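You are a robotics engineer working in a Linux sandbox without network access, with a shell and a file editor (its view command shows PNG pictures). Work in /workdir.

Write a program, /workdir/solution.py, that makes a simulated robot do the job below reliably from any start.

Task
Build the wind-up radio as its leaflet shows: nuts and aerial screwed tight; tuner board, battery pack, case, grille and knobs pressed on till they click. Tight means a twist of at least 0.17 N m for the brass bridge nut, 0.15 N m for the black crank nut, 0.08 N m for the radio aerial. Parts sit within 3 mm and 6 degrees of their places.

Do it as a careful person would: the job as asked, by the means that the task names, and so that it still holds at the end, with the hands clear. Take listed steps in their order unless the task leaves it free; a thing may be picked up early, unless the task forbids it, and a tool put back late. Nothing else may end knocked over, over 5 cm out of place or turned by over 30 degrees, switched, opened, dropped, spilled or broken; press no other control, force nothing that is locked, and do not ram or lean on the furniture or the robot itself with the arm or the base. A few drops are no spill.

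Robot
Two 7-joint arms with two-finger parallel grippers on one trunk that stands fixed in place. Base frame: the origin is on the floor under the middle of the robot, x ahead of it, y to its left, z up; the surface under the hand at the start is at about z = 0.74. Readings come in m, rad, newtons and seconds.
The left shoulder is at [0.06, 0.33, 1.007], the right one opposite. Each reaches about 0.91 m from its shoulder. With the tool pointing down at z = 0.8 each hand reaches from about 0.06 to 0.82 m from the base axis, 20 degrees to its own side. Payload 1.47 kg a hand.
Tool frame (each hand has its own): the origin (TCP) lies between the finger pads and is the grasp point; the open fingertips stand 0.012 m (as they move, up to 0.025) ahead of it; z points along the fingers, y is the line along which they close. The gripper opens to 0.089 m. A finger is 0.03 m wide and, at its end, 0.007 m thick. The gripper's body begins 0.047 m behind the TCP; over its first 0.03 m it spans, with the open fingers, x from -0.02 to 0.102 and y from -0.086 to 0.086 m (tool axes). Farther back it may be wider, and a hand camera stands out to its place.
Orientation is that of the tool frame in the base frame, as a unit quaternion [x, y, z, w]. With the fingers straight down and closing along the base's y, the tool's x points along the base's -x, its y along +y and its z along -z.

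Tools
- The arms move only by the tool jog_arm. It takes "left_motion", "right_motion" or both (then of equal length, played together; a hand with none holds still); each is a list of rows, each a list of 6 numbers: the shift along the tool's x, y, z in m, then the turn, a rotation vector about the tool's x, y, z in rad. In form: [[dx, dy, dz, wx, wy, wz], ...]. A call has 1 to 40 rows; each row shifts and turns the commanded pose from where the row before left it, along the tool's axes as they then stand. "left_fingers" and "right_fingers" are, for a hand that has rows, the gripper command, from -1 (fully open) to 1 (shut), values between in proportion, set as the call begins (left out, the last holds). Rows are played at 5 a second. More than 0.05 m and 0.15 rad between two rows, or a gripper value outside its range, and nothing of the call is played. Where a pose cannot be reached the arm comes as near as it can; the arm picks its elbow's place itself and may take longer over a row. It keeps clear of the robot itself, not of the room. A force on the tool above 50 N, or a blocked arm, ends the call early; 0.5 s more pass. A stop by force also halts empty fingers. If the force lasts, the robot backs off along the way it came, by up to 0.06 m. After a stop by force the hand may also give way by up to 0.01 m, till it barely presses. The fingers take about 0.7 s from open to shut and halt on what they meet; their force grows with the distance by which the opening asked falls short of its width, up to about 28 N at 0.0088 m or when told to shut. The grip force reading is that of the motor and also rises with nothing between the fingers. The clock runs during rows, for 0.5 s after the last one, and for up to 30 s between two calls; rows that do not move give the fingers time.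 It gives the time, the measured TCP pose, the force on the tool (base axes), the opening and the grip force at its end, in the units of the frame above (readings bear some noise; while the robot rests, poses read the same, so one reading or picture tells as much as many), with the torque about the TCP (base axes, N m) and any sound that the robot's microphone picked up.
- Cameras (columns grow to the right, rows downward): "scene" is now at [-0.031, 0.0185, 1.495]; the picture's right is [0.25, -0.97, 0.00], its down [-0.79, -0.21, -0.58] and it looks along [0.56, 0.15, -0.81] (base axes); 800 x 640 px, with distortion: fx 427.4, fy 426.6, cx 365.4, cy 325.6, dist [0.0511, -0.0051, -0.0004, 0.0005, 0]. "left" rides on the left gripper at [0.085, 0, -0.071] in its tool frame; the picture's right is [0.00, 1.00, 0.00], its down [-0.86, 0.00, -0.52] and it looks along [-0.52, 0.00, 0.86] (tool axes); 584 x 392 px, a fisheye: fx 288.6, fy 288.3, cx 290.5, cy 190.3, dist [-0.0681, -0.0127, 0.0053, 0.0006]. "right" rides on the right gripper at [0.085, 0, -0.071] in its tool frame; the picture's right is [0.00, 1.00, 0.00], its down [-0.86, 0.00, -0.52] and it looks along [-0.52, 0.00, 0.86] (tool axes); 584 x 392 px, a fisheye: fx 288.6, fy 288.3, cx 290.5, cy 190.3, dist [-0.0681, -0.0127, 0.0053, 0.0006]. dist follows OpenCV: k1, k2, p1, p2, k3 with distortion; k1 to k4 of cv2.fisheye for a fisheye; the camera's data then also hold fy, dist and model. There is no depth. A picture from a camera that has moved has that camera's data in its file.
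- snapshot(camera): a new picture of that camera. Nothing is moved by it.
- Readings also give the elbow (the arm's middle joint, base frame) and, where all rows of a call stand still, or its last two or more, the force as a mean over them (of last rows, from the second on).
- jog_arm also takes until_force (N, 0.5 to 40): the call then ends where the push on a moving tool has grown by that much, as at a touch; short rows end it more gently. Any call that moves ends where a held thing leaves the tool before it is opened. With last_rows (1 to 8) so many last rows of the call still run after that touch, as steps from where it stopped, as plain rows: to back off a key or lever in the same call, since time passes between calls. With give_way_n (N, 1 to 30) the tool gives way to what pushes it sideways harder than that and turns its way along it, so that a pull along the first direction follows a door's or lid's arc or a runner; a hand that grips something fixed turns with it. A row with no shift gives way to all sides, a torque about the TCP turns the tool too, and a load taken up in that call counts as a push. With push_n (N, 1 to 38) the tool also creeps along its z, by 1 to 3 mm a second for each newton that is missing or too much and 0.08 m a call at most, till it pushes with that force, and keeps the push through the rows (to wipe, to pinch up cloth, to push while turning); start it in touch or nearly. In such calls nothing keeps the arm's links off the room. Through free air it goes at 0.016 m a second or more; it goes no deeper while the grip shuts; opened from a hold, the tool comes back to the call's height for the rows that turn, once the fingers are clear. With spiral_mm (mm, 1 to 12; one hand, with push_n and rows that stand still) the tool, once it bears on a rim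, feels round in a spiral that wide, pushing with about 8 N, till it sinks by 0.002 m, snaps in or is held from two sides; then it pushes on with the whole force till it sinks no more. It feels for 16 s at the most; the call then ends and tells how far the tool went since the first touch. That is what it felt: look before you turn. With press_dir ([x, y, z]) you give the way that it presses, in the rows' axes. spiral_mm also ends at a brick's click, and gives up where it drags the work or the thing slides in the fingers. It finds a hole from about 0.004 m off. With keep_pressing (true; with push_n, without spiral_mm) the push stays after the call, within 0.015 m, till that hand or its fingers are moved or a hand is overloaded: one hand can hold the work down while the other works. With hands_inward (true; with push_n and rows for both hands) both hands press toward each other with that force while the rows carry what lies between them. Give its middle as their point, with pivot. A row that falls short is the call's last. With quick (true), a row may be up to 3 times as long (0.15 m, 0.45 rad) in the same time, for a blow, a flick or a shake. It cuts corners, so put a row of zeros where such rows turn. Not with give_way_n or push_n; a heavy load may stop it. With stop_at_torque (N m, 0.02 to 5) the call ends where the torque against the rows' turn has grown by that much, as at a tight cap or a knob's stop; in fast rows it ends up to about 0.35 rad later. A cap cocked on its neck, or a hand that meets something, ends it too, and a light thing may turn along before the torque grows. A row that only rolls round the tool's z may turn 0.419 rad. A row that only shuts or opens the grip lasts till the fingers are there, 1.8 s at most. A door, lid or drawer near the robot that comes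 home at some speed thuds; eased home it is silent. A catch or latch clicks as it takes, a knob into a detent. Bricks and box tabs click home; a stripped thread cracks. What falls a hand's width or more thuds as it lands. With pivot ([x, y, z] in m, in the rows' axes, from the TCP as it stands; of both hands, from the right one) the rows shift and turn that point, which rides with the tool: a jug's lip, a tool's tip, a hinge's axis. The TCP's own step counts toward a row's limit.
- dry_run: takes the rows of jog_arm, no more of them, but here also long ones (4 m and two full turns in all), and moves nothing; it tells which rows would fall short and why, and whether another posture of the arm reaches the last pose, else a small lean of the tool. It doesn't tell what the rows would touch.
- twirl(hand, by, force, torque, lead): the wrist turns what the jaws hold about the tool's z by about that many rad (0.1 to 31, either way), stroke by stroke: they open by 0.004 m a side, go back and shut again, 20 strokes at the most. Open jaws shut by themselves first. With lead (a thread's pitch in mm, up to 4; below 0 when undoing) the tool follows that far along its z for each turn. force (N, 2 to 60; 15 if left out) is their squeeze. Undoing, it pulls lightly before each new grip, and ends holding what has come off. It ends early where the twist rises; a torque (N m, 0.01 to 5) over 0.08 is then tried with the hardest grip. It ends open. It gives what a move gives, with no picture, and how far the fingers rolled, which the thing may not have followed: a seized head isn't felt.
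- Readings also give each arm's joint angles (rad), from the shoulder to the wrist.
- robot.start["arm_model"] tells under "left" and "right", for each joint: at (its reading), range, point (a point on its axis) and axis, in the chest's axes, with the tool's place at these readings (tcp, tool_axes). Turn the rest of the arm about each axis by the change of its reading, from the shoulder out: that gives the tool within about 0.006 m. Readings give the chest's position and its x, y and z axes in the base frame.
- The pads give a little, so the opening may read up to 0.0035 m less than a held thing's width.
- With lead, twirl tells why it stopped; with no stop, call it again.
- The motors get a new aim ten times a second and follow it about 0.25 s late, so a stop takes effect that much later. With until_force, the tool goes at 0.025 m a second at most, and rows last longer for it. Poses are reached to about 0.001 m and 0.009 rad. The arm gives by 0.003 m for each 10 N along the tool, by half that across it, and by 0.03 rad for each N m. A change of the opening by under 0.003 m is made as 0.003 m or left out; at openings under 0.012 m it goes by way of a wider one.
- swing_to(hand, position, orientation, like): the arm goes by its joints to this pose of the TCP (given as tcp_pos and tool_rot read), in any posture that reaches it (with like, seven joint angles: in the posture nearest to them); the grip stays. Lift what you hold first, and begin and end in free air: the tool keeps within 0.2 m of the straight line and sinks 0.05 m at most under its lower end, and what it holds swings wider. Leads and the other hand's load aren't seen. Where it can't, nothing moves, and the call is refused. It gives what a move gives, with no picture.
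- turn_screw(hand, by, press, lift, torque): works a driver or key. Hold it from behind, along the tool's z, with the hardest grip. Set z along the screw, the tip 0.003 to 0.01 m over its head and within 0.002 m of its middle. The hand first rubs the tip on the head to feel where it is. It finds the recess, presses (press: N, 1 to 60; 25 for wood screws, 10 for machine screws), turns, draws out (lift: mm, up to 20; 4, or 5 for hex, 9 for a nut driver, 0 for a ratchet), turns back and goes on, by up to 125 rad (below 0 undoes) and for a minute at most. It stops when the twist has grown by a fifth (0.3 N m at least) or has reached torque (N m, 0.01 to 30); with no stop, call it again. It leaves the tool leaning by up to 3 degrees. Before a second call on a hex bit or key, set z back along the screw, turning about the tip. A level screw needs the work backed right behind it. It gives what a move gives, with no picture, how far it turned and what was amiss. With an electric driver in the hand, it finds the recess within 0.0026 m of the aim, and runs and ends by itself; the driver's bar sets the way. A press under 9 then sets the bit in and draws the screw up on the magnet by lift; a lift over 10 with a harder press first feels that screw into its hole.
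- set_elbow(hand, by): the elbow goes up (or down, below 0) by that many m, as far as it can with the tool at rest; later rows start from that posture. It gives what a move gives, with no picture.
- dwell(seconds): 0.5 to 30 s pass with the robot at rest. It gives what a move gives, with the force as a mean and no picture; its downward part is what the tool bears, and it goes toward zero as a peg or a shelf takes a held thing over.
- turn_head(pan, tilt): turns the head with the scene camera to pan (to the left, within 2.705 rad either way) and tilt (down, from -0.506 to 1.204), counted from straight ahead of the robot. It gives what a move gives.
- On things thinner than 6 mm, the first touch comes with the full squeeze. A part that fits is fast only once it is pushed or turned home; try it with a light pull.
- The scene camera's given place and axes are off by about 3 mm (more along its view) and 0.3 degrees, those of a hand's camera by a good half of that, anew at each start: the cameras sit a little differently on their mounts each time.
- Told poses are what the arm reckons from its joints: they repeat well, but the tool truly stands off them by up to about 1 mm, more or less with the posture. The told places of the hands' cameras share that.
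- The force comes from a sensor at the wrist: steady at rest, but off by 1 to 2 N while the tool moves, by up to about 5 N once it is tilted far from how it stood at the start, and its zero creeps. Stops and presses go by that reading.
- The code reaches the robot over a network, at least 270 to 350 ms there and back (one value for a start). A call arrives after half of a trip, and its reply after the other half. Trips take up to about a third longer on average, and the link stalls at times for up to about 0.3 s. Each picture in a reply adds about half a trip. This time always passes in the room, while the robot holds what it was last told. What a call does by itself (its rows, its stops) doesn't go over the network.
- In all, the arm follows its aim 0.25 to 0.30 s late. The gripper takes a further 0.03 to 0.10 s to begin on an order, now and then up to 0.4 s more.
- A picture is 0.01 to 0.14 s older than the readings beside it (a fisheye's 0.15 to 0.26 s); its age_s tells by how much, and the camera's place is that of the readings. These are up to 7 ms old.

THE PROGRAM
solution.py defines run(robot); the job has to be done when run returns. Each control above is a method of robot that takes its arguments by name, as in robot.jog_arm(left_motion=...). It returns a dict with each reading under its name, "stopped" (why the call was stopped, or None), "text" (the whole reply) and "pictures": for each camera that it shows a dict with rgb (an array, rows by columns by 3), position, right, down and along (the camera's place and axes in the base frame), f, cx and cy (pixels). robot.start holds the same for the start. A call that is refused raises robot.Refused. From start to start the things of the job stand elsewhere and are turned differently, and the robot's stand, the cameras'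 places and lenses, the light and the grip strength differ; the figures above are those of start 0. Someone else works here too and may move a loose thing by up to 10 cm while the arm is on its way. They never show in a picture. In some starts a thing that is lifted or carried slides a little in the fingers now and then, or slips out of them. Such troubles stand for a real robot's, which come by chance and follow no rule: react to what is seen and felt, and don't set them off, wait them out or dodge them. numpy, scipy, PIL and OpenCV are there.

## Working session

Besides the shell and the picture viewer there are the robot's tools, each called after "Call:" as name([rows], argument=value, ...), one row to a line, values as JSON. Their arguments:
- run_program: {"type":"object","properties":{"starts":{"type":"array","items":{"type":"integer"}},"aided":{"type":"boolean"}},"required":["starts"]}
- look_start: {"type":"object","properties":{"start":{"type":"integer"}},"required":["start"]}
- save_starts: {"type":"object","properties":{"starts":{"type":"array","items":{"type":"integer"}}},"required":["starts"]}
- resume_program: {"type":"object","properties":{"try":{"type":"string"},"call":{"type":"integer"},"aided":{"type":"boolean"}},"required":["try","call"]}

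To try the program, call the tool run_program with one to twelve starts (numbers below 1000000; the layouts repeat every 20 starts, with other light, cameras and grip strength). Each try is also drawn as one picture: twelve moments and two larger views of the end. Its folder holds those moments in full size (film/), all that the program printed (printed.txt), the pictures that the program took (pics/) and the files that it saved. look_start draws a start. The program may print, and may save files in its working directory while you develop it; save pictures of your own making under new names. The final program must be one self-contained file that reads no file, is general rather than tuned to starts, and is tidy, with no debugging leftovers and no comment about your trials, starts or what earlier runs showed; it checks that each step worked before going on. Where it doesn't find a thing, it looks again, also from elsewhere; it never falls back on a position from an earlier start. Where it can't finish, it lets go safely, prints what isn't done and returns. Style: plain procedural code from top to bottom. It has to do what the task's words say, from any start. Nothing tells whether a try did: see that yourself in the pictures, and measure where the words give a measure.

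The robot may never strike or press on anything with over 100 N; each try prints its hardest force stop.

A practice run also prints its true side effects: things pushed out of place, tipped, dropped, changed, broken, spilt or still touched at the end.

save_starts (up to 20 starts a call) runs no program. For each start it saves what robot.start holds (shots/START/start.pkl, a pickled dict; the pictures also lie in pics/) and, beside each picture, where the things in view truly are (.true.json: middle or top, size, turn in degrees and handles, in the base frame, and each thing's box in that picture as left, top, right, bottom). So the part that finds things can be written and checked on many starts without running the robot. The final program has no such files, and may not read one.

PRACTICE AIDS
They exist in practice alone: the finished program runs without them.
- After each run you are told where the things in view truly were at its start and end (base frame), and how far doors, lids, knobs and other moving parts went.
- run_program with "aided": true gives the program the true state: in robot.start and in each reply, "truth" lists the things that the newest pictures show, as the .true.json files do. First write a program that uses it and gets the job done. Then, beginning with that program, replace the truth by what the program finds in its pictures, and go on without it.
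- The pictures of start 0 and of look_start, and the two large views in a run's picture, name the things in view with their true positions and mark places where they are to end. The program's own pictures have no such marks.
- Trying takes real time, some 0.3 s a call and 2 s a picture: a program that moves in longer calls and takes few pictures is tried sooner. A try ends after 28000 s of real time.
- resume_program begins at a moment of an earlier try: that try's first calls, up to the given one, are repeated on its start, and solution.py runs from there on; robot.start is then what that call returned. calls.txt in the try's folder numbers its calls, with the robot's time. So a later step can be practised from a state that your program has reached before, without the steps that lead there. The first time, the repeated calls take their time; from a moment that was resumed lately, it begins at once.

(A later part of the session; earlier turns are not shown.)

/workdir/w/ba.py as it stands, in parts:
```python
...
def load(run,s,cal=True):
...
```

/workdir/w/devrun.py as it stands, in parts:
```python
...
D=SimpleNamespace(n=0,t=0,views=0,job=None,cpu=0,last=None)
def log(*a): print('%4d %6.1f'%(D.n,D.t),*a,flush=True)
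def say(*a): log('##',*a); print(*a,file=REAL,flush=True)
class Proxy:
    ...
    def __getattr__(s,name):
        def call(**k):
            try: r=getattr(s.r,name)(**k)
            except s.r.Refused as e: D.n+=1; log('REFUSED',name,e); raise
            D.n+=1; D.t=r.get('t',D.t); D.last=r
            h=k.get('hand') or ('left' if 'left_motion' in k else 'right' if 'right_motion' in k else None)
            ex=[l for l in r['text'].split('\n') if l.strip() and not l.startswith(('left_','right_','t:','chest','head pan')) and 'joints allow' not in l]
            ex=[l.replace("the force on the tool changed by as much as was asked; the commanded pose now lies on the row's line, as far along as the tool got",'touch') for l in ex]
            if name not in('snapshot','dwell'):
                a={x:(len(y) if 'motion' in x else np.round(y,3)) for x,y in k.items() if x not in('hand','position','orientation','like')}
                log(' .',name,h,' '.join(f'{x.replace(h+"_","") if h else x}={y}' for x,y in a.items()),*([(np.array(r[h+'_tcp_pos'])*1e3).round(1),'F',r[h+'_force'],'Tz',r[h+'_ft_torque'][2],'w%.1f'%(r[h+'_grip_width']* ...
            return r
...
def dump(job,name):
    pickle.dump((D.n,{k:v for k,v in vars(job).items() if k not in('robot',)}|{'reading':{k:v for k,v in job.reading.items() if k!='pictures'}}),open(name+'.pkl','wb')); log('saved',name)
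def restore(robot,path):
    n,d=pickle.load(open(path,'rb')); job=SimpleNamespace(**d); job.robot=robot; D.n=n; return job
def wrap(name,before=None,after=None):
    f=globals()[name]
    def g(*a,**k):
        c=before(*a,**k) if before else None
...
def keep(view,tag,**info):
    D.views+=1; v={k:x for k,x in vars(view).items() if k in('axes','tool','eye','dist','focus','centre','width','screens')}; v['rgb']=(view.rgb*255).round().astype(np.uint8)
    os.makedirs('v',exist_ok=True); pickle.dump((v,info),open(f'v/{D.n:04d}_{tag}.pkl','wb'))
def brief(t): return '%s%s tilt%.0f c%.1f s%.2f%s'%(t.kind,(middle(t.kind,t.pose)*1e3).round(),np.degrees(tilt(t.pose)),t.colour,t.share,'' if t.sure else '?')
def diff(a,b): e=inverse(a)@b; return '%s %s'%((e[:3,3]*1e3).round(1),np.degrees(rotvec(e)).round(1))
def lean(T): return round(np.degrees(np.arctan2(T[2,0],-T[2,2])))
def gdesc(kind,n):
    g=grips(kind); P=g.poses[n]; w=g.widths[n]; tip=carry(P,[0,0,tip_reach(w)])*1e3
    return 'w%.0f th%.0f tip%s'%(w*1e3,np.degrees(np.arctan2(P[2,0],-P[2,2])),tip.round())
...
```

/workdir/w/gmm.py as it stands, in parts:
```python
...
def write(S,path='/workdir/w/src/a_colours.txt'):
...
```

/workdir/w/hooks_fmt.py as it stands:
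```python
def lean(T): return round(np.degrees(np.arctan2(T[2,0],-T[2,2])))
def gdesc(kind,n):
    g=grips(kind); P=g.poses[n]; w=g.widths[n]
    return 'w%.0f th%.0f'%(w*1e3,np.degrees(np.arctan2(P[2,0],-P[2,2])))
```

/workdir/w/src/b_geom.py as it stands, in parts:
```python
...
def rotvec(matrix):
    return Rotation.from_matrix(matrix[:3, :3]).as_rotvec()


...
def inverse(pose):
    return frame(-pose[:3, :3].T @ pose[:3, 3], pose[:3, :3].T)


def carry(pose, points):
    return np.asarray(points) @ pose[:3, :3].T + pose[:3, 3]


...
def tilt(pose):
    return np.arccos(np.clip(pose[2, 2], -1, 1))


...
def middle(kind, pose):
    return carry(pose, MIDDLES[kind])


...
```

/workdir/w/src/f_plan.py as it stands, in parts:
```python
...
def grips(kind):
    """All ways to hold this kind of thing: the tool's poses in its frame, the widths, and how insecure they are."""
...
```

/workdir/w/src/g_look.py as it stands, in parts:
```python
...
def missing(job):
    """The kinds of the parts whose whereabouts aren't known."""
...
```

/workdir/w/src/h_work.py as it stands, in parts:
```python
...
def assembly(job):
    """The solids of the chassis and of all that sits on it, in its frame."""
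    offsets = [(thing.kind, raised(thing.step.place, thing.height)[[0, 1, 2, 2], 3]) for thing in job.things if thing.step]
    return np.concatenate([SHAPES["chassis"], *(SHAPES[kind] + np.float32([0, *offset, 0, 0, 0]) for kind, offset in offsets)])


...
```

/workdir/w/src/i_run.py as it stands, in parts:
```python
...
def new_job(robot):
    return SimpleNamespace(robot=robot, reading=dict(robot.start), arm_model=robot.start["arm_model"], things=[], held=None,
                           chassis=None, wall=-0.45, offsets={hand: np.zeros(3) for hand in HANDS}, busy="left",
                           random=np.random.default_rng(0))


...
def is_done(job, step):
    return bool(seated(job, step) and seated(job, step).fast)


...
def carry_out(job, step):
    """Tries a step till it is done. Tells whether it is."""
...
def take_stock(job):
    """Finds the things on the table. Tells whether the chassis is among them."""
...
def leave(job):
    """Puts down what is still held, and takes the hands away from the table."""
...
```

```bash
cd /workdir/w; cat src/g_look.py src/i_run.py
```

```text
# ---------------------------------------------------------------------------------------------------- looking

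SURVEY = [("left", 0.37, 0.5), ("left", 0.63, 0.5), ("left", 0.63, 0.24), ("left", 0.37, 0.24),
          ("right", 0.37, -0.3), ("right", 0.63, -0.3), ("right", 0.63, -0.03), ("right", 0.37, -0.03)]
AIM = np.array([-np.sin(0.42), 0, np.cos(0.42)])


def photograph(job, hand):
    act(job, "dwell", seconds=0.5)
    return make_view(job.robot.snapshot(camera=hand)["pictures"][hand], opening(job, hand), job.offsets[hand])


def open_wide(job, hand):
    if opening(job, hand) < OPEN - 2 * MM:
        set_fingers(job, hand, OPEN)


def camera_at(eye, axes):
    """The pose of the tool with these axes that has its camera here."""
    return frame(eye - axes @ CAMERA[:3, 3], axes)


def look_round(job, place, distance, count):
    """Pictures of a place from several sides, taken by the hand that gets there best."""
    ground = terrain(job)
    ways = list(itertools.product(np.arange(12) * np.pi / 6, (-0.25, 0.1, 0.5, 0.9), (0, 0.05, 0.11)))
    tools = np.array([camera_at(place - (distance + more) * pointing(yaw, lean) @ AIM, pointing(yaw, lean)) for yaw, lean, more in ways])
    eyes = placed(tools, CAMERA[None, :3, 3])[:, 0]
    hidden = (above(ground[0], place + np.linspace(0.25, 1, 16)[:, None, None] * (eyes - place)) < 0).any(0)
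    cost = crowding(job, frame([0, 0, -0.02]) @ tools, OPEN, ground) + 4 * hidden + [20 * more for _, _, more in ways]
    costs = [cost + postures(job, hand, tools, ground)[1] for hand in HANDS]
    side = np.argmin([np.sort(np.minimum(cost, 20))[:20].mean() - 0.5 * (hand == job.busy) for hand, cost in zip(HANDS, costs)])
    hand, cost, views = HANDS[side], costs[side], []
    open_wide(job, hand)
    while len(views) < count and np.isfinite(cost.min()):
        turn = 3 - np.trace(tools[:, :3, :3] @ tool(job, hand)[:3, :3].T, axis1=1, axis2=2)
        best = (cost + 0.2 * turn).argmin()
        try:
            travel(job, hand, tools[best])
            views.append(photograph(job, hand))
            cost += 8 * np.exp(-(length(unit(eyes - place) - unit(eyes[best] - place)) / 0.6) ** 2)
        except Trouble:
            cost[length(eyes - eyes[best]) < 0.06] = np.inf
        cost[best] = np.inf
    return views


def missing(job):
    """The kinds of the parts whose whereabouts aren't known."""
    kinds = [step.kind for step in STEPS]
    for thing in job.things:
        if thing.kind in kinds:
            kinds.remove(thing.kind)
    return kinds


def loose(job):
    return [thing for thing in job.things if thing.kind not in ("chassis", "rack", "leaflet") and not thing.step]


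def bare(job):
    """The cells of the ground over which no loose part is known to lie."""
    return heights(loose(job)) < TABLE + MM


def forget(job, things):
    job.things = [thing for thing in job.things if not any(thing is other for other in things)]


def recognise(job, views, allowed, hints=()):
    """Looks in the views for the missing parts, for as long as more of them turn up."""
    hints = [*hints, *(("aerial", rack.pose @ AERIAL_IN_RACK) for rack in job.things if rack.kind == "rack")]
    hints = [(kind, pose) for kind, pose in hints if allowed[cells(middle(kind, pose))]]
    for view in views:
        study(view, job.table, job.things)
    for count in (4, 10, 10):
        wanted = missing(job)
        if identify(wanted, views, allowed & bare(job), job.things, count, hints) == wanted and count > 4:
            break
        hints = []


def examine(job, place, radius):
    """Looks closely at all that lies about a place."""
    views = look_round(job, place, 0.13 + 1.1 * radius, 3)
    near = [thing for thing in loose(job) if length((middle(thing.kind, thing.pose) - place)[:2]) < radius]
    forget(job, near)
    known = len(job.things)
    recognise(job, views, job.open_ground & (length(GROUND - place[:2]) < radius + 0.01), [(thing.kind, thing.pose) for thing in near])
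    for thing in job.things[known:]:
        thing.sure = length((middle(thing.kind, thing.pose) - place)[:2]) < 0.07
        if thing.kind == "battery":
            thing.sure &= find_contacts(job, thing, views)


def find_contacts(job, battery, views):
    """Turns the battery's pose end for end if the contacts are at its other end. Tells whether the views are clear."""
    centre = middle("battery", battery.pose)
    for view in views:
        study(view, job.table, [thing for thing in job.things if thing is not battery])
    poses = np.array([battery.pose, turned(battery.pose, np.pi * battery.pose[:3, 0], centre)])
    gain = merits("battery", poses, evidence(views, centre, RADII["battery"], 20000))[0]
    battery.pose = poses[gain.argmax()]
    return np.ptp(gain) > 6e-6


def survey(job, afresh):
    """Takes pictures all over the table, from above; afresh, it takes them from other places than before."""
    views = []
    for hand, x, y in SURVEY:
        eye = [x, y, 1.1] + bool(afresh) * job.random.uniform([-0.07, -0.07, -0.03], [0.03, 0.07, 0])
        tools = np.array([camera_at(eye, pointing(yaw, lean)) for yaw in (0, -0.3, 0.3) for lean in (0.54, 0.35, 0.15)])
        strain = postures(job, hand, tools, terrain(job))[1] + 0.5 * np.arange(len(tools))
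        open_wide(job, hand)
        travel(job, hand, tools[strain.argmin()])
        views.append(photograph(job, hand))
        views[-1].hand = hand
    return views


def find_furnishings(job, views):
    """Checks the cameras' places, and finds the table and the large things on it."""
    for hand in HANDS:
        own = [view for view in views if view.hand == hand]
        error = np.median([camera_error(view) for view in own], 0)
        job.offsets[hand] = job.offsets[hand] + error
        for view in own:
            view.eye = view.eye + view.tool[:3, :3] @ error
    job.table, job.things = find_table(views), []
    job.wall = GROUND[job.table][:, 1].min() - 0.035
    for view in views:
        study(view, job.table, [])
    identify(["leaflet"], views, job.table, job.things, 2)
    job.open_ground = open_ground(job.table, job.things[0] if job.things else None)
    if "chassis" in identify(["case", "chassis", "rack"], views, job.open_ground, job.things, 2):
        raise Trouble("the chassis wasn't found")
    job.chassis = next(thing for thing in job.things if thing.kind == "chassis")
    job.chassis.sure = True


def find_parts(job, views):
    """Finds the missing parts in the survey's pictures, and looks closely where those leave a doubt."""
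    unvisited = job.open_ground.copy()
    for _ in range(4):
        recognise(job, views, unvisited)
        for thing in loose(job):
            thing.sure = thing.sure or credible(thing, 0.5) and tilt(thing.pose) < 0.02
        places = [middle(thing.kind, thing.pose) for thing in loose(job) if not thing.sure and not credible(thing, 0.7)]
        places = [place for place in places if unvisited[cells(place)]] or [
            np.append(place, floors_at(kind, place, job.things)[0] + 0.015) for kind in dict.fromkeys(missing(job))
            for place in likely_places(kind, views, unvisited & bare(job), 1)]
        for place in places:
            if unvisited[cells(place)]:
                examine(job, place, 0.05)
                unvisited &= length(GROUND - place[:2]) > 0.04
        if not missing(job):
            return


def find(job, kind):
    """A loose part of this kind whose pose is well known. One that is gone is looked for nearby, then everywhere."""
    for _ in range(4):
        things = sorted((thing for thing in loose(job) if thing.kind == kind), key=lambda thing: not thing.sure)
        if things and things[0].sure:
            return things[0]
        if not things:
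            find_parts(job, survey(job, True))
            continue
        place = middle(kind, things[0].pose)
        for radius in (0.05, 0.13):
            examine(job, place, radius + RADII[kind] * (kind in ("case", "bridge")))
            if kind not in missing(job):
                break
    raise Trouble(f"the {kind} wasn't found")


# ---------------------------------------------------------------------------------------------------- the job


def new_job(robot):
    return SimpleNamespace(robot=robot, reading=dict(robot.start), arm_model=robot.start["arm_model"], things=[], held=None,
                           chassis=None, wall=-0.45, offsets={hand: np.zeros(3) for hand in HANDS}, busy="left",
                           random=np.random.default_rng(0))


def seated(job, step):
    return next((thing for thing in job.things if thing.step is step), None)


def is_done(job, step):
    return bool(seated(job, step) and seated(job, step).fast)


def tidy_up(job):
    """After trouble: lays a load back where it was taken, and finds the radio again if it may have moved."""
    if job.held:
        lay_down(job, job.held.pose)
    if not job.chassis.sure:
        find_radio(job)


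def fetch(job, step, failures):
    """Takes a part for this step, laying it down afresh till it is held as it goes in."""
    for _ in range(4):
        thing = find(job, step.kind)
        hand, number, pose, laying = plan(job, thing, step, failures)
        failures.append((hand, pose @ grips(step.kind).poses[number]))
        take(job, thing, hand, number, pose)
        if laying is None:
            return thing
        lay_down(job, laying)
        failures.pop()
    raise Trouble(f"the {step.kind} still lies badly")


def work_on(job, step, failures):
    """Takes a step of the leaflet from wherever it stands to its end."""
    thing = seated(job, step)
    in_fingers = thing is None
    if in_fingers:
        thing = fetch(job, step, failures)
        put_in(job, step)
    else:
        come_near(job, thing)
        inspect(job, thing)
    if step.finish == "press":
        press(job, thing, in_fingers)
    elif step.finish == "screw":
        screw(job, thing, in_fingers)
    else:
        if in_fingers:
            withdraw(job, thing)
            inspect(job, thing)
        thing.fast = True


def come_near(job, thing):
    look_round(job, middle(thing.kind, thing.pose), 0.13 + RADII[thing.kind], 1)
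    thing.hand = job.busy


def carry_out(job, step):
    """Tries a step till it is done. Tells whether it is."""
    failures = []
    for _ in range(10):
        try:
            tidy_up(job)
            work_on(job, step, failures)
        except (Trouble, job.robot.Refused) as trouble:
            print(f"{step.kind}: {trouble}")
        if is_done(job, step):
            return True
    return False


def take_stock(job):
    """Finds the things on the table. Tells whether the chassis is among them."""
    for attempt in range(3):
        try:
            views = survey(job, attempt)
            find_furnishings(job, views)
            find_parts(job, views)
            return True
        except (Trouble, job.robot.Refused) as trouble:
            print(trouble)
    return False


def leave(job):
    """Puts down what is still held, and takes the hands away from the table."""
    for _ in range(3):
        try:
            if job.held:
                lay_down(job, job.held.pose)
            for hand in sorted(HANDS, key=lambda hand: hand != job.busy):
                park(job, hand)
            return
        except (Trouble, job.robot.Refused) as trouble:
            print(trouble)


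def run(robot):
    job = new_job(robot)
    if take_stock(job):
        for step in STEPS:
            if not carry_out(job, step):
                break
    leave(job)
    undone = [step.kind for step in STEPS if not is_done(job, step)]
    print("Not done: " + ", ".join(undone) if undone else "The radio is built.")
```

```bash
cd /workdir/w; cat src/h_work.py; cat t18.py t24.py lib.py
```

```text
# ---------------------------------------------------------------------------------------------------- handling

CLOSE_REACHES = (10, 7, 5, 3, 2, 2)


def aligned(kind, pose, like):
    """The pose, which for a round thing is spun to be as near as can be to the other one."""
    turn = (inverse(pose) @ like)[:2, :2]
    return pose @ frame(axes=rot([0, 0, np.arctan2(turn[1, 0] - turn[0, 1], np.trace(turn)) * (kind in ROUND)]))


def still_there(job, thing, views, spread):
    """Fits a thing to new pictures, and tells whether they show it."""
    others = [other for other in job.things if other is not thing]
    for view in views:
        study(view, job.table, others)
    screens = screens_near(thing.kind, thing.pose, others)
    thing.pose, thing.share = fit(SHAPES[thing.kind], thing.pose, views, np.array(spread), screens, reaches=CLOSE_REACHES)
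    thing.colour = colour(thing, views)
    return thing.share > 0.45 or credible(thing, -0.5)


def feel(job, hand, start, goal, force=4.0, slow=0.006):
    """Moves straight to the goal, the last bit slowly, unless it meets something. Tells how far short it ended."""
    way, before = (goal - start)[:3, 3], tool(job, hand)
    near = shifted(goal, -unit(way) * min(slow, length(way)))
    follow(job, hand, start, straight(start, near, 0.02) + straight(near, goal, 2 * MM), until_force=force)
    return length(way) - (tool(job, hand) - before)[:3, 3] @ unit(way)


def stand_off(thing, goal):
    """How far the tool has to back off from this pose for its fingertips to be clear of the thing."""
    hull = carry(inverse(goal) @ thing.pose, SKINS[thing.kind])
    return max(0.037 - hull[np.abs(hull[:, 0]) < 0.025, 2].min(initial=0.02), 0.018)


def withdraw(job, thing):
    """Opens the fingers and draws them back from the thing."""
    here = tool(job, thing.hand)
    set_fingers(job, thing.hand, thing.width + 2 * GAP)
    move(job, thing.hand, backed(here, stand_off(thing, here)), 0.015)


def pinch(job, thing):
    """Shuts the fingers, and makes sure that they hold the thing."""
    set_fingers(job, thing.hand, 0)
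    if abs(opening(job, thing.hand) - thing.width + 1.5 * MM) > 3.5 * MM:
        withdraw(job, thing)
        thing.sure = False
        raise Trouble(f"the fingers didn't close on the {thing.kind} as they should")


def take(job, thing, hand, number, pose):
    """Takes a thing up, after a last look at it from just before the fingers."""
    grip, thing.hand, thing.width = grips(thing.kind).poses[number], hand, grips(thing.kind).widths[number]
    back = stand_off(thing, pose @ grip)
    set_fingers(job, hand, thing.width + 2 * GAP)
    travel(job, hand, backed(pose @ grip, back))
    view = photograph(job, hand)
    thing.sure = still_there(job, thing, [view], [4 * MM, 4 * MM, 0.4 * MM, 0.005, 0.005, 0.08])
    goal = aligned(thing.kind, thing.pose, pose) @ grip
    if not thing.sure or length((goal - pose @ grip)[:3, 3]) > 5 * MM:
        thing.sure = False
        raise Trouble(f"the {thing.kind} isn't where it was")
    follow(job, hand, view.tool, [backed(goal, back - 6 * MM)])
    if feel(job, hand, backed(goal, back - 6 * MM), goal, 5.0) > 2.5 * MM:
        withdraw(job, thing)
        thing.sure = False
        raise Trouble(f"the fingers met something on their way to the {thing.kind}")
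    error = inverse(tool(job, hand)) @ goal
    pinch(job, thing)
    thing.in_hand = thing.gripped = frame(error[:3, 3] * [1, 0, 1], rot(rotvec(error) * [0, 1, 0])) @ inverse(grip)
    thing.pose, job.held = goal @ inverse(grip), thing
    move(job, hand, raised(tool(job, hand), 0.025), 0.009)


def slides(view):
    """The ways in which a thing may slide and swivel between the fingers (in the tool's frame), and how far each goes."""
    down, pads = -view.tool[2, :3] * [1, 0, 1], np.array([0, 0, tip_reach(view.width) - 8 * MM])
    ways = np.array(list(itertools.product(np.arange(-2, 19, 2) * MM, np.arange(-4, 5, 4) * MM, np.arange(-4, 5) * 0.14)))
    moves = [shifted(turned(np.eye(4), [0, swivel, 0], pads), sink * down + aside * np.cross([0, 1, 0], down))
             for sink, aside, swivel in ways]
    return np.array(moves), length(ways / [0.02, 0.005, 0.6])


def sight_load(job, view):
    """Notes how the held thing sits in the fingers, where it may have slid, and that it hides part of the view."""
    thing = job.held
    kind, start = thing.kind, view.tool @ thing.gripped
    study(view, job.table, [other for other in job.things if other is not thing])
    rays = evidence([view], middle(kind, start), RADII[kind] + 0.015, 2500)
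    moves, extents = slides(view)
    gain, area = merits(kind, view.tool @ moves @ thing.gripped, rays)
    slid = view.tool @ moves[(gain - 0.1 * area * extents).argmax()] @ thing.gripped
    roll = 0.003 if kind in ROUND else 0.01
    firm, slack = [MM, 0.5 * MM, 0.5 * MM, 0.003, 0.012, roll], [1.5 * MM, 0.5 * MM, 4 * MM, 0.003, 0.1, roll]
    poses, shares = map(np.array, zip(*(
        fit(SHAPES[kind], guess, [view], np.array(spread), axes=view.tool[:3, :3], reaches=CLOSE_REACHES)
        for guess, spread in ((start, firm), (start, slack), (slid, slack)))))
    gain, area = merits(kind, poses, rays)
    thing.scores = gain / (area.mean() + 1e-9) + 5 * shares
    best = (thing.scores - [0, 0.6, 0.7]).argmax()
    thing.in_hand, thing.share = inverse(view.tool) @ poses[best], shares[best]
    if best:
        thing.gripped = thing.in_hand
    view.screens.append((SHAPES[kind], poses[best]))


def lay_down(job, pose):
    """Puts the held thing down in this pose."""
    thing = job.held
    travel(job, thing.hand, raised(pose, 0.025) @ inverse(thing.in_hand))
    view = photograph(job, thing.hand)
    sight_load(job, view)
    over = raised(pose, 0.02) @ inverse(thing.in_hand)
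    follow(job, thing.hand, view.tool, straight(view.tool, over, 0.015))
    feel(job, thing.hand, over, raised(over, -0.023), 3.0, 0.01)
    thing.pose, thing.sure, job.held = tool(job, thing.hand) @ thing.in_hand, False, None
    withdraw(job, thing)
    thing.pose = min(settled(thing.kind, thing.pose, [bottom(thing.kind, pose)]),
                     key=lambda rest: length(rotvec(rest @ inverse(thing.pose))))
    thing.sure = tilt(pose) < 0.2 and thing.kind in SLANTS


# ---------------------------------------------------------------------------------------------------- the radio


def assembly(job):
    """The solids of the chassis and of all that sits on it, in its frame."""
    offsets = [(thing.kind, raised(thing.step.place, thing.height)[[0, 1, 2, 2], 3]) for thing in job.things if thing.step]
    return np.concatenate([SHAPES["chassis"], *(SHAPES[kind] + np.float32([0, *offset, 0, 0, 0]) for kind, offset in offsets)])


def place_radio(job, pose):
    job.chassis.pose = frame([*pose[:2, 3], TABLE], rot([0, 0, np.arctan2(pose[1, 0], pose[0, 0])]))
    for thing in job.things:
        if thing.step:
            thing.pose = job.chassis.pose @ raised(thing.step.place, thing.height)


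def sight_radio(job, view):
    """Where the radio stands as this picture has it. The case in the hand hides it."""
    if job.held and job.held.kind == "case":
        return job.chassis.pose
    spread = np.array([3 * MM, 3 * MM, 0.5 * MM, 0.003, 0.003, 0.02])
    pose, job.chassis.share = max((fit(assembly(job), job.chassis.pose, [view], spread, reaches=reaches)
                                   for reaches in (CLOSE_REACHES, (24, 16, *CLOSE_REACHES))), key=lambda found: found[1])
    if job.chassis.share < 0.28:
        job.chassis.sure = False
        raise Trouble("the radio isn't where it was")
    place_radio(job, pose)
    return pose


def find_radio(job):
    """Finds the radio anew."""
    kind = "case" if any(thing.kind == "case" and thing.step for thing in job.things) else "chassis"
    others = [thing for thing in job.things if thing is not job.chassis and not thing.step]
    views = look_round(job, job.chassis.pose[:3, 3] + 0.04 * UP, 0.32, 3)
    for view in views:
        study(view, job.table, others)
    claims = offers(kind, views, length(GROUND - job.chassis.pose[:2, 3]) < 0.16, others, 2)
    pose, share = max((fit(assembly(job), start, views, FLAT, reaches=(12, 8, 6, 4, 3, 2))
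                       for start in [job.chassis.pose, *(claim.pose for claim in claims)]), key=lambda found: found[1])
    if share < 0.28:
        raise Trouble("the radio wasn't found")
    place_radio(job, pose)
    job.chassis.sure = True


def best_tool(job, tools, hands, width, rise, without=None):
    """Of these poses of the tool, the number of that which one of these hands reaches best, and that hand."""
    ground = terrain(job, without)
    costs = np.array([crowding(job, frame([0, 0, MM]) @ tools, width, ground) + 0.5 * (hand != job.busy)
                      + 0.15 * (3 - np.trace(tools[:, :3, :3] @ tool(job, hand)[:3, :3].T, axis1=1, axis2=2))
                      + sum(postures(job, hand, frame([0, 0, up]) @ tools, ground)[1] for up in (0, rise)) / 2 for hand in hands])
    if np.isinf(costs.min()):
        raise Trouble("no hand gets to the place on the radio")
    side, number = np.unravel_index(costs.argmin(), costs.shape)
    return number, hands[side]


def line_up(job, place, height):
    """Brings the held part, by sight, to this height over its place on the chassis."""
    thing = job.held
    for _ in range(4):
        view = photograph(job, thing.hand)
        sight_load(job, view)
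        seat = frame((sight_radio(job, view) @ place)[:3, 3], job.chassis.pose[:3, :3] @ place[:3, :3])
        pose = view.tool @ thing.in_hand
        error = inverse(raised(seat, height)) @ pose
        if length(error[:2, 3]) < MM and length(rotvec(error)) < 0.02:
            break
        goal = raised(seat, height + np.clip(error[2, 3], 0, 2 * length(error[:2, 3]) - 4 * MM).clip(0)) @ inverse(thing.in_hand)
        follow(job, thing.hand, view.tool, straight(view.tool, goal, 0.015))
    else:
        view.tool = goal
    follow(job, thing.hand, view.tool, straight(view.tool, raised(seat, height - 2 * MM) @ inverse(thing.in_hand), 0.012))


def height_over(job, place):
    """How high the held part is over its place on the chassis."""
    return (tool(job, job.held.hand) @ job.held.in_hand)[2, 3] - TABLE - place[2, 3]


def push(job, hand, force, **options):
    """Pushes straight down with this force. Tells whether something clicked."""
    act(job, "jog_arm", **{f"{hand}_motion": [[0] * 6] * 6}, push_n=force, press_dir=(-tool(job, hand)[2, :3]).tolist(), **options)
    return any(sound in job.reading["text"] for sound in ("snap", "click"))


def lower(job, step):
    """Lowers the held part onto its place: lightly, then firmly, then feeling round. Tells whether it got there."""
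    hand, harder = job.held.hand, 0
    for _ in range(8):
        here, before = tool(job, hand), height_over(job, step.place)
        if harder == 0:
            feel(job, hand, here, raised(here, -2 * MM - before), slow=0.006)
        else:
            push(job, hand, 8, **({"spiral_mm": 3} if harder == 2 else {}))
            push(job, hand, 1)
        height = height_over(job, step.place)
        if height < step.slack:
            return True
        harder = 0 if height < before - 1.5 * MM and (harder or height < step.entry - 3 * MM) else harder + 1
        if harder > 2:
            break
    return False


def put_in(job, step):
    """Sets the held part on its place."""
    thing = job.held
    for _ in range(3):
        tools = seats(job, step) @ inverse(thing.in_hand)
        number, hand = best_tool(job, tools, [thing.hand], thing.width, step.entry + 0.04)
        travel(job, hand, raised(tools[number], step.entry + 0.025))
        line_up(job, step.place @ spins(step.kind)[number], step.entry + 6 * MM)
        if lower(job, step):
            thing.step, thing.height, thing.fast = step, max(height_over(job, step.place), 0), False
            job.held = None
            return place_radio(job, job.chassis.pose)
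        move(job, hand, raised(tool(job, hand), step.entry + 0.025 - height_over(job, step.place)), 0.008)
    job.chassis.sure = False
    raise Trouble(f"the {thing.kind} didn't go onto its place")


def come_to(job, thing, grip, width, short=0.0):
    """Brings a hand, by sight, to this pose in the frame of a part on the radio, or so much short of it."""
    flips = [frame(axes=rot([0, 0, turn])) for turn in (0, np.pi)]
    ways = [raised(thing.step.place, thing.height) @ spin @ flip @ grip for spin in spins(thing.kind) for flip in flips]
    if thing.kind not in ROUND:
        ways = [raised(thing.step.place, thing.height) @ grip @ flip for flip in flips]
    number, hand = best_tool(job, job.chassis.pose @ np.array(ways), HANDS, width, 0.06, thing)
    thing.hand, thing.width, back = hand, width, stand_off(thing, job.chassis.pose @ ways[number])
    set_fingers(job, hand, width + 2 * GAP * (short == 0))
    travel(job, hand, backed(job.chassis.pose @ ways[number], back))
    view = photograph(job, hand)
    goal = frame((sight_radio(job, view) @ ways[number])[:3, 3], (job.chassis.pose @ ways[number])[:3, :3])
    follow(job, hand, view.tool, [backed(goal, back - 6 * MM)])
    if feel(job, hand, backed(goal, back - 6 * MM), backed(goal, short)) > 2.5 * MM + short:
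        withdraw(job, thing)
        thing.sure = False
        raise Trouble(f"the fingers met something on their way to the {thing.kind}")


def inspect(job, thing):
    """Looks whether a part that was let go is on its place, and how high. If one picture leaves a doubt, it takes more."""
    views = [photograph(job, thing.hand)]
    seat = sight_radio(job, views[0]) @ thing.step.place
    spread = [0.3 * MM, 0.3 * MM, 4 * MM, 0.005, 0.005, 0.05]
    for _ in range(2):
        thing.pose = raised(seat, thing.height)
        if still_there(job, thing, views, spread):
            error = inverse(seat) @ thing.pose
            thing.height, thing.sure = max(error[2, 3], 0), True
            if thing.height < thing.step.slack and (thing.kind in ROUND or abs(rotvec(error)[2]) < 0.08):
                return place_radio(job, job.chassis.pose)
        if len(views) == 1:
            views = look_round(job, middle(thing.kind, seat), 0.13 + RADII[thing.kind], 3)
    thing.step, thing.sure = None, False
    raise Trouble(f"the {thing.kind} doesn't sit on its place")


# ---------------------------------------------------------------------------------------------------- making fast

# Where the fingertips press on a part (mm), and the opening for that. On the tuner they stand on its two shafts.
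TOPS = {"battery": (0, 0, 49.8, 0), "tuner": (0, 4, 61.3, 38.5), "case": (0, 16.5, 78, 0), "knob": (0, 0, 15.8, 0),
        "grille": (0, 0, 12.3, 0)}
TWISTS = {"brass nut": 0.17, "black nut": 0.15, "aerial": 0.08}
PITCH = 1.0
# Grips for turning, in the part's frame, and their widths. The aerial's rod is too thin for the full twist, so it
# is finished by its collar, with the hand leaning past the rod and the tool's origin on the aerial's axis.
TWIRLING = {"brass nut": (frame([0, 0, 0.031], pointing(0)), 0.024), "black nut": (frame([0, 0, 0.032], pointing(0)), 0.0246),
            "aerial": (frame([0, 0, 0.074], pointing(0)), 0.0056)}
COLLAR = (frame([0, 0, 0.042], pointing(0, -0.61)), 0.0154)
STROKE = 0.5


def press_home(job, thing, forces):
    """Pushes with growing force till a click is heard, and eases off. Tells whether one was."""
    clicked = any(push(job, thing.hand, force) for force in forces)
    push(job, thing.hand, 1)
    return clicked


def press(job, thing, in_fingers):
    """Presses a part home: as it is held, and if no click is heard, with the fingertips and the full force."""
    if in_fingers:
        thing.fast = press_home(job, thing, (12, 22, 31))
        withdraw(job, thing)
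        thing.height = 0.0
        inspect(job, thing)
    if not thing.fast or thing.height > 3 * MM:
        x, y, z, width = np.array(TOPS[thing.kind]) * MM
        come_to(job, thing, frame([x, y, z + tip_reach(width)], pointing(np.pi / 2)), width, 3 * MM)
        clicked = press_home(job, thing, (5, 22, 36))
        standing = tool(job, thing.hand)[2, 3] - tip_reach(width) - TABLE - thing.step.place[2, 3] - z
        move(job, thing.hand, raised(tool(job, thing.hand), 0.02), 0.01)
        set_fingers(job, thing.hand, 0.05)
        inspect(job, thing)
        thing.fast = standing < (3 if clicked else 2) * MM


def tighten(job, thing):
    """Turns the part between the open fingers till the wrist feels well over the twist that is asked for."""
    hand, wanted = thing.hand, TWISTS[thing.kind]
    for _ in range(8):
        here = tool(job, hand)
        move(job, hand, turned(here, STROKE * UP, here[:3, 3]))
        pinch(job, thing)
        here, before = tool(job, hand), job.reading[f"{hand}_ft_torque"][2]
        follow(job, hand, here, between(here, turned(here, -STROKE * UP, here[:3, 3]), 25), stop_at_torque=1.4 * wanted)
        twist = job.reading[f"{hand}_ft_torque"][2] - before
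        stopped = job.reading["stopped"]
        set_fingers(job, hand, thing.width + 2 * GAP)
        if stopped or twist > 1.15 * wanted:
            return True
    return False


def screw(job, thing, in_fingers):
    """Runs a part down its thread and tightens it."""
    error = inverse(thing.pose) @ tool(job, thing.hand)
    if not in_fingers or error[2, 2] > -0.999 or length(error[:2, 3]) > 2.5 * MM:
        if in_fingers:
            withdraw(job, thing)
            inspect(job, thing)
        come_to(job, thing, *TWIRLING[thing.kind])
    for _ in range(5):
        act(job, "twirl", hand=thing.hand, by=25, lead=PITCH, torque=1.2 * TWISTS[thing.kind], force=60 if thing.kind == "aerial" else 15)
        if job.reading["stopped"]:
            break
    thing.height = 0.0
    place_radio(job, job.chassis.pose)
    if thing.kind == "aerial":
        withdraw(job, thing)
        come_to(job, thing, *COLLAR)
    tight = tighten(job, thing)
    withdraw(job, thing)
    inspect(job, thing)
    thing.fast = tight and thing.height < 2.5 * MM
from show import *
exec(open('hooks_fmt.py').read())
def layout(s):
    if os.path.exists(f'lay{s}.pkl'): return SimpleNamespace(**pickle.load(open(f'lay{s}.pkl','rb')))
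for s in map(int,sys.argv[1:]):
    job=layout(s); job.held=None; job.random=np.random.default_rng(0); out=[]
    for st in STEPS:
        for k in range(4):
            t=next(t for t in job.things if t.kind==st.kind and not t.step); c=time.process_time()
            try: h,n,P,L=plan(job,t,st,[])
            except Trouble: out.append('FAIL '+st.kind); break
            G=grips(t.kind).poses[n]; dt=time.process_time()-c
            if L is not None or abs(lean(P@G))>5 or dt>8 or G[2,2]>-.99: out.append('%s t%.0f %s %s pick%d%s %.0fs'%(t.kind,np.degrees(tilt(P)),h[0],gdesc(t.kind,n),lean(P@G),' put%d t%.0f'%(lean(L@G),np.degrees(tilt(L))) if L is not None else '',dt))
            if L is None: break
            t.pose=min(settled(t.kind,L,[TABLE]),key=lambda r:length(rotvec(r@inverse(L))))
        t.step=st; t.height=0; place_radio(job,job.chassis.pose)
        if st.finish=='screw' and st.kind=='aerial':
            for g,w in (TWIRLING['aerial'],COLLAR):
                job.busy='left'; job.reading={f'{h}_tcp_pos':[0,0,0] for h in HANDS}|{f'{h}_tool_rot':[0,1,0,0] for h in HANDS}
                try: best_tool(job,seats(job,st)@g,HANDS,w,.06,t)
                except Trouble: out.append('FAIL regrip %.3f'%w)
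    print(s,' | '.join(out),flush=True)
from show import *
KIND.update({'tuning knob':'knob'})
def check(run):
    s=int(run.split('start')[1]); f=sorted(glob.glob(f'../runs/{run}/*.pkl')); n,d=pickle.load(open([x for x in f if x.endswith(('/s1.pkl','/s0.pkl'))][0] if any(x.endswith(('/s1.pkl','/s0.pkl')) for x in f) else f[0],'rb')); job=SimpleNamespace(**d)
    tag=sorted(os.listdir(f'../runs/{run}/v'))[0][:4]
    views=[loadv(f)[0] for f in sorted(glob.glob(f'../runs/{run}/v/{tag}_look*.pkl'))]
    job.things=[t for t in job.things if t.kind in FURNISHINGS]; c=time.process_time()
    recognise(job,views,job.open_ground); out=[]
    T=[(KIND[t['name']],np.array(t['centre'])) for t in truth(s) if t['name'] in KIND]
    for t in loose(job):
        e=[length(p-middle(t.kind,t.pose)) for k,p in T if k==t.kind]
        if e and min(e)>4*MM: out.append('WRONG %s %.0fmm c%.1f s%.2f'%(t.kind,min(e)*1e3,t.colour,t.share))
        elif not credible(t,.5): out.append('weak %s %.1f'%(t.kind,t.colour+5*t.share))
    print(run,'missing',missing(job),out,'%.0fs'%(time.process_time()-c),flush=True)
for r in sys.argv[1:]: check(r)
import glob,sys,os,pickle,json,time
for _f in sorted(glob.glob('/workdir/w/src/*.py')): exec(compile(open(_f).read(),_f,'exec'))
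from PIL import Image
from geo import sheet
np.set_printoptions(precision=2,suppress=True,linewidth=170)
def shotview(x,off=np.zeros(3),own=True):
    v=make_view(x['pic'],x['w'],off); v.told=frame(*x['tool']); v.tag=x['tag']; v.name=x['name']; v.hand=x.get('hand'); v.width=x['w']; return v
def truth(s):
    return json.load(open(f'/workdir/shots/{s%20}/pics/000_scene.true.json'))['things']
KIND={'radio chassis':'chassis','spring drum':'drum','cream gear':'cream gear','red gear':'red gear','small dynamo':'dynamo','white spacer':'spacer','blue gear bridge':'bridge','small loudspeaker':'speaker','yellow crank':'crank','brass bridge nut':'brass nut','tuner board':'tuner','green battery pack':'battery','teal radio case':'case','speaker grille':'grille'}
def truepose(t):
    k=KIND[t['name']]; R=rot([0,0,np.radians(t['yaw'])]); return k,frame(np.array(t['centre'])-R@MIDDLES[k],R)
def overlay(v,items,z=3,pad=12,gamma=.7,crop=True,size=None):
    im=(255*np.clip(v.rgb,0,1)**gamma).astype(np.uint8); P=[]
    for solids,pose in items:
        pts,_=edges(solids,.0015,carry(inverse(pose),v.eye)); pts=carry(pose,pts)
        pts=pts[unhidden(v,pts,[(solids,pose)])]; P.append(pixels(v,pts))
    P=np.concatenate(P) if P else np.zeros((0,2)); x0=y0=0
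    if crop and len(P):
        c=(P.min(0)+P.max(0))/2; h=(P.max(0)-P.min(0))/2+pad
        if size: h=h.max()*np.ones(2); z=size/2/h[0]
        x0,y0=c-h; W,H=(2*h*z).astype(int)
    else: W,H=int(im.shape[1]*z),int(im.shape[0]*z)
    im=cv2.warpAffine(im,np.array([[z,0,-x0*z],[0,z,-y0*z]],float),(int(W),int(H)),flags=cv2.INTER_CUBIC)
    for p in P: cv2.circle(im,(int((p[0]-x0)*z*16),int((p[1]-y0)*z*16)),12,(255,0,255),-1,cv2.LINE_AA,4)
    return im
```

```bash
cd /workdir/w; cat > hooks.py <<'EOF'
def _plan(c,r,job,t,st,*a):
    if isinstance(r,Trouble): return log('plan failed',brief(t))
    h,n,P,L=r; G=grips(t.kind).poses[n]; log('plan',brief(t),h,gdesc(t.kind,n),'pick',lean(P@G),*(['put',lean(L@G),'tilt%.0f'%np.degrees(tilt(L)),L[:2,3]] if L is not None else []),'%.0fs'%(time.process_time()-c))
wrap('plan',lambda *a:time.process_time(),_plan)
def _conf(c,r,job,t,vs,*a):
    log('still',r,brief(t),((middle(t.kind,t.pose)-middle(t.kind,c))*1e3).round(1))
    for i,v in enumerate(vs): keep(v,('seat' if t.step else 'pick')+str(i),kind=t.kind,before=c,after=t.pose)
wrap('still_there',lambda job,t,*a:t.pose,_conf)
def _load(c,r,job,v): t=job.held; log('load',t.kind,'%.2f'%t.share,t.scores,((carry(t.in_hand,MIDDLES[t.kind])-carry(c,MIDDLES[t.kind]))*1e3).round(1),np.degrees(rotvec(t.in_hand@inverse(c))).round(1)); v.load=(t.kind,c,t.in_hand)
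wrap('sight_load',lambda job,v:job.held.in_hand,_load)
def _radio(c,r,job,v,*a): log('radio','%.2f'%job.chassis.share,diff(c,r) if not isinstance(r,Trouble) else r); keep(v,'radio',solids=assembly(job),before=c,after=r,load=getattr(v,'load',None))
wrap('sight_radio',lambda job,v,*a:job.chassis.pose,_radio)
def _rec(c,r,job,views,*a):
    log('recognised',*[brief(t)+';' for t in job.things[c:]],'missing',missing(job))
    for i,v in enumerate(views): keep(v,f'look{i}',things=[(t.kind,t.pose) for t in job.things],new=c)
wrap('recognise',lambda job,*a:len(job.things),_rec)
wrap('examine',lambda job,p,r:log('examine',p,r))
wrap('height_over',None,lambda c,r,*a:log('height %.1f'%(r*1e3)))
def _co(job,st): i=[s is st for s in STEPS].index(True); dump(job,f's{i}'); log('====',i,st.kind); return D.t
wrap('carry_out',_co,lambda c,r,job,st:log('==== end',st.kind,r,'%.0fs'%(D.t-c)))
wrap('find_radio',lambda job:log('find_radio'))
wrap('tighten',lambda job,t:log('tighten'),lambda c,r,*a:log('tighten ->',r))
_print=print
def print(*a,**k):
    if k: return _print(*a,**k)
    _print('%4d %6.1f !!'%(D.n,D.t),*a,flush=True); D.troubles.append('%d %s'%(D.n,a[0]))
D.troubles=[]
EOF
python3 - <<'EOF'
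s=open('/workdir/w/devrun.py').read()
s=s.replace("""            except s.r.Refused as e: D.n+=1; log('REFUSED',name,e); raise
""","""            except s.r.Refused as e: D.n+=1; log('REFUSED',name,e); raise
            if name=='dry_run':
                D.n+=1
                if 'short' in r['text']: log(' . dry_run',r['text'][:200].replace('\\n',' '))
                return r
""")
s=s.replace("""n,d=pickle.load(open(path,'rb')); job=SimpleNamespace(**d); job.robot=robot; D.n=n; return job""",
"""n,d=pickle.load(open(path,'rb')); job=SimpleNamespace(**d); job.robot=robot; D.n=n
    for t in job.things:
        if t.step: t.step=next(s for s in STEPS if s.kind==t.step.kind and np.allclose(s.place[:2,3],t.step.place[:2,3],atol=.002))
    return job""")
open('/workdir/w/devrun.py','w').write(s)
EOF
cat > exp.py <<'EOF'
def experiment(robot):
    job=new_job(robot)
    if take_stock(job):
        for step in STEPS:
            if not carry_out(job,step): break
    dump(job,'end'); leave(job)
    say('undone',[s.kind for s in STEPS if not is_done(job,s)],'troubles',D.troubles[:12])
EOF
head -30 ../runs/012_start3/calls.txt | cut -c1-150; head -12 ../runs/012_start3/log.txt | cut -c1-200; tail -3 ../runs/012_start3/calls.txt | cut -c1-150; tail -3 ../runs/012_start3/log.txt | cut -c1-100; df -h /workdir | tail -1; du -sh ../runs
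```

```text
1 0.2 s dry_run
2 0.5 s dry_run
3 0.9 s dry_run
4 7.7 s jog_arm
5 11.1 s swing_to
6 12.4 s dwell
7 12.8 s snapshot
8 16.0 s swing_to
9 17.3 s dwell
10 17.7 s snapshot
11 20.4 s swing_to
12 21.7 s dwell
13 22.0 s snapshot
14 24.4 s swing_to
15 25.7 s dwell
16 26.0 s snapshot
17 29.3 s swing_to
18 31.2 s swing_to
19 32.5 s dwell
20 32.9 s snapshot
21 35.2 s swing_to
22 36.5 s dwell
23 36.9 s snapshot
24 39.2 s swing_to
25 40.6 s dwell
26 41.0 s snapshot
27 43.1 s swing_to
28 44.4 s dwell
29 44.7 s snapshot
30 74.8 s swing_to
   0    0.0 {'stopped': None, 'text': 'every row is in reach', 'every row is in reach': ''}
   0    0.0 {'stopped': None, 'text': 'left hand would fall short: row 2, 3, 4, 5 (row 2: joint 1, 7 at its end (1 is at the shoulder); short by 0.0 m and 0.192 rad; another posture of the arm reaches
   0    0.0 {'stopped': None, 'text': 'left hand would fall short: row 2, 3, 4 (row 2: the arm is stretched; short by 0.096 m and 0.0 rad; no clear posture reaches the last pose from here)', 'left han
   1    7.7  . jog_arm right motion=29 [ 329.6 -310.2 1379.3] F [0.6, 0.3, 0.5] Tz -0.04 w88.8 
   2   11.1  . swing_to left  [333.5 500.6 995. ] F [-0.4, -0.4, -0.5] Tz 0.02 w88.8 
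   5   16.0  . swing_to left  [593.7 499.5 994.8] F [-0.7, -0.6, -0.4] Tz 0.03 w88.8 
   8   20.4  . swing_to left  [593.8 239.8 995.6] F [-0.8, -0.2, -0.4] Tz 0.0 w88.8 
  11   24.4  . swing_to left  [ 314.2  239.5 1003.6] F [-0.1, 0.1, -0.4] Tz -0.01 w88.8 
  14   29.3  . swing_to left  [ 200.2  600.8 1120.2] F [0.3, -0.3, 0.0] Tz 0.0 w88.8 
  15   31.2  . swing_to right  [ 296.6 -300.1 1016.4] F [0.3, 0.3, 0.0] Tz -0.02 w88.8 
  18   35.2  . swing_to right  [ 593.3 -300.4  995. ] F [0.6, 0.7, 0.3] Tz -0.05 w88.8 
  21   39.2  . swing_to right  [593.7 -30.  995. ] F [0.9, 0.4, 0.0] Tz -0.02 w88.8 
143 308.4 s jog_arm
144 309.7 s dwell
145 310.1 s snapshot
 142  309.7 ## missing ['dynamo'] unsure [] rss 616
 142  309.7 saved end
 142  309.7 cpu 43
/dev/vda        252G  2.8G   79G   4% /
1.3G	../runs
```

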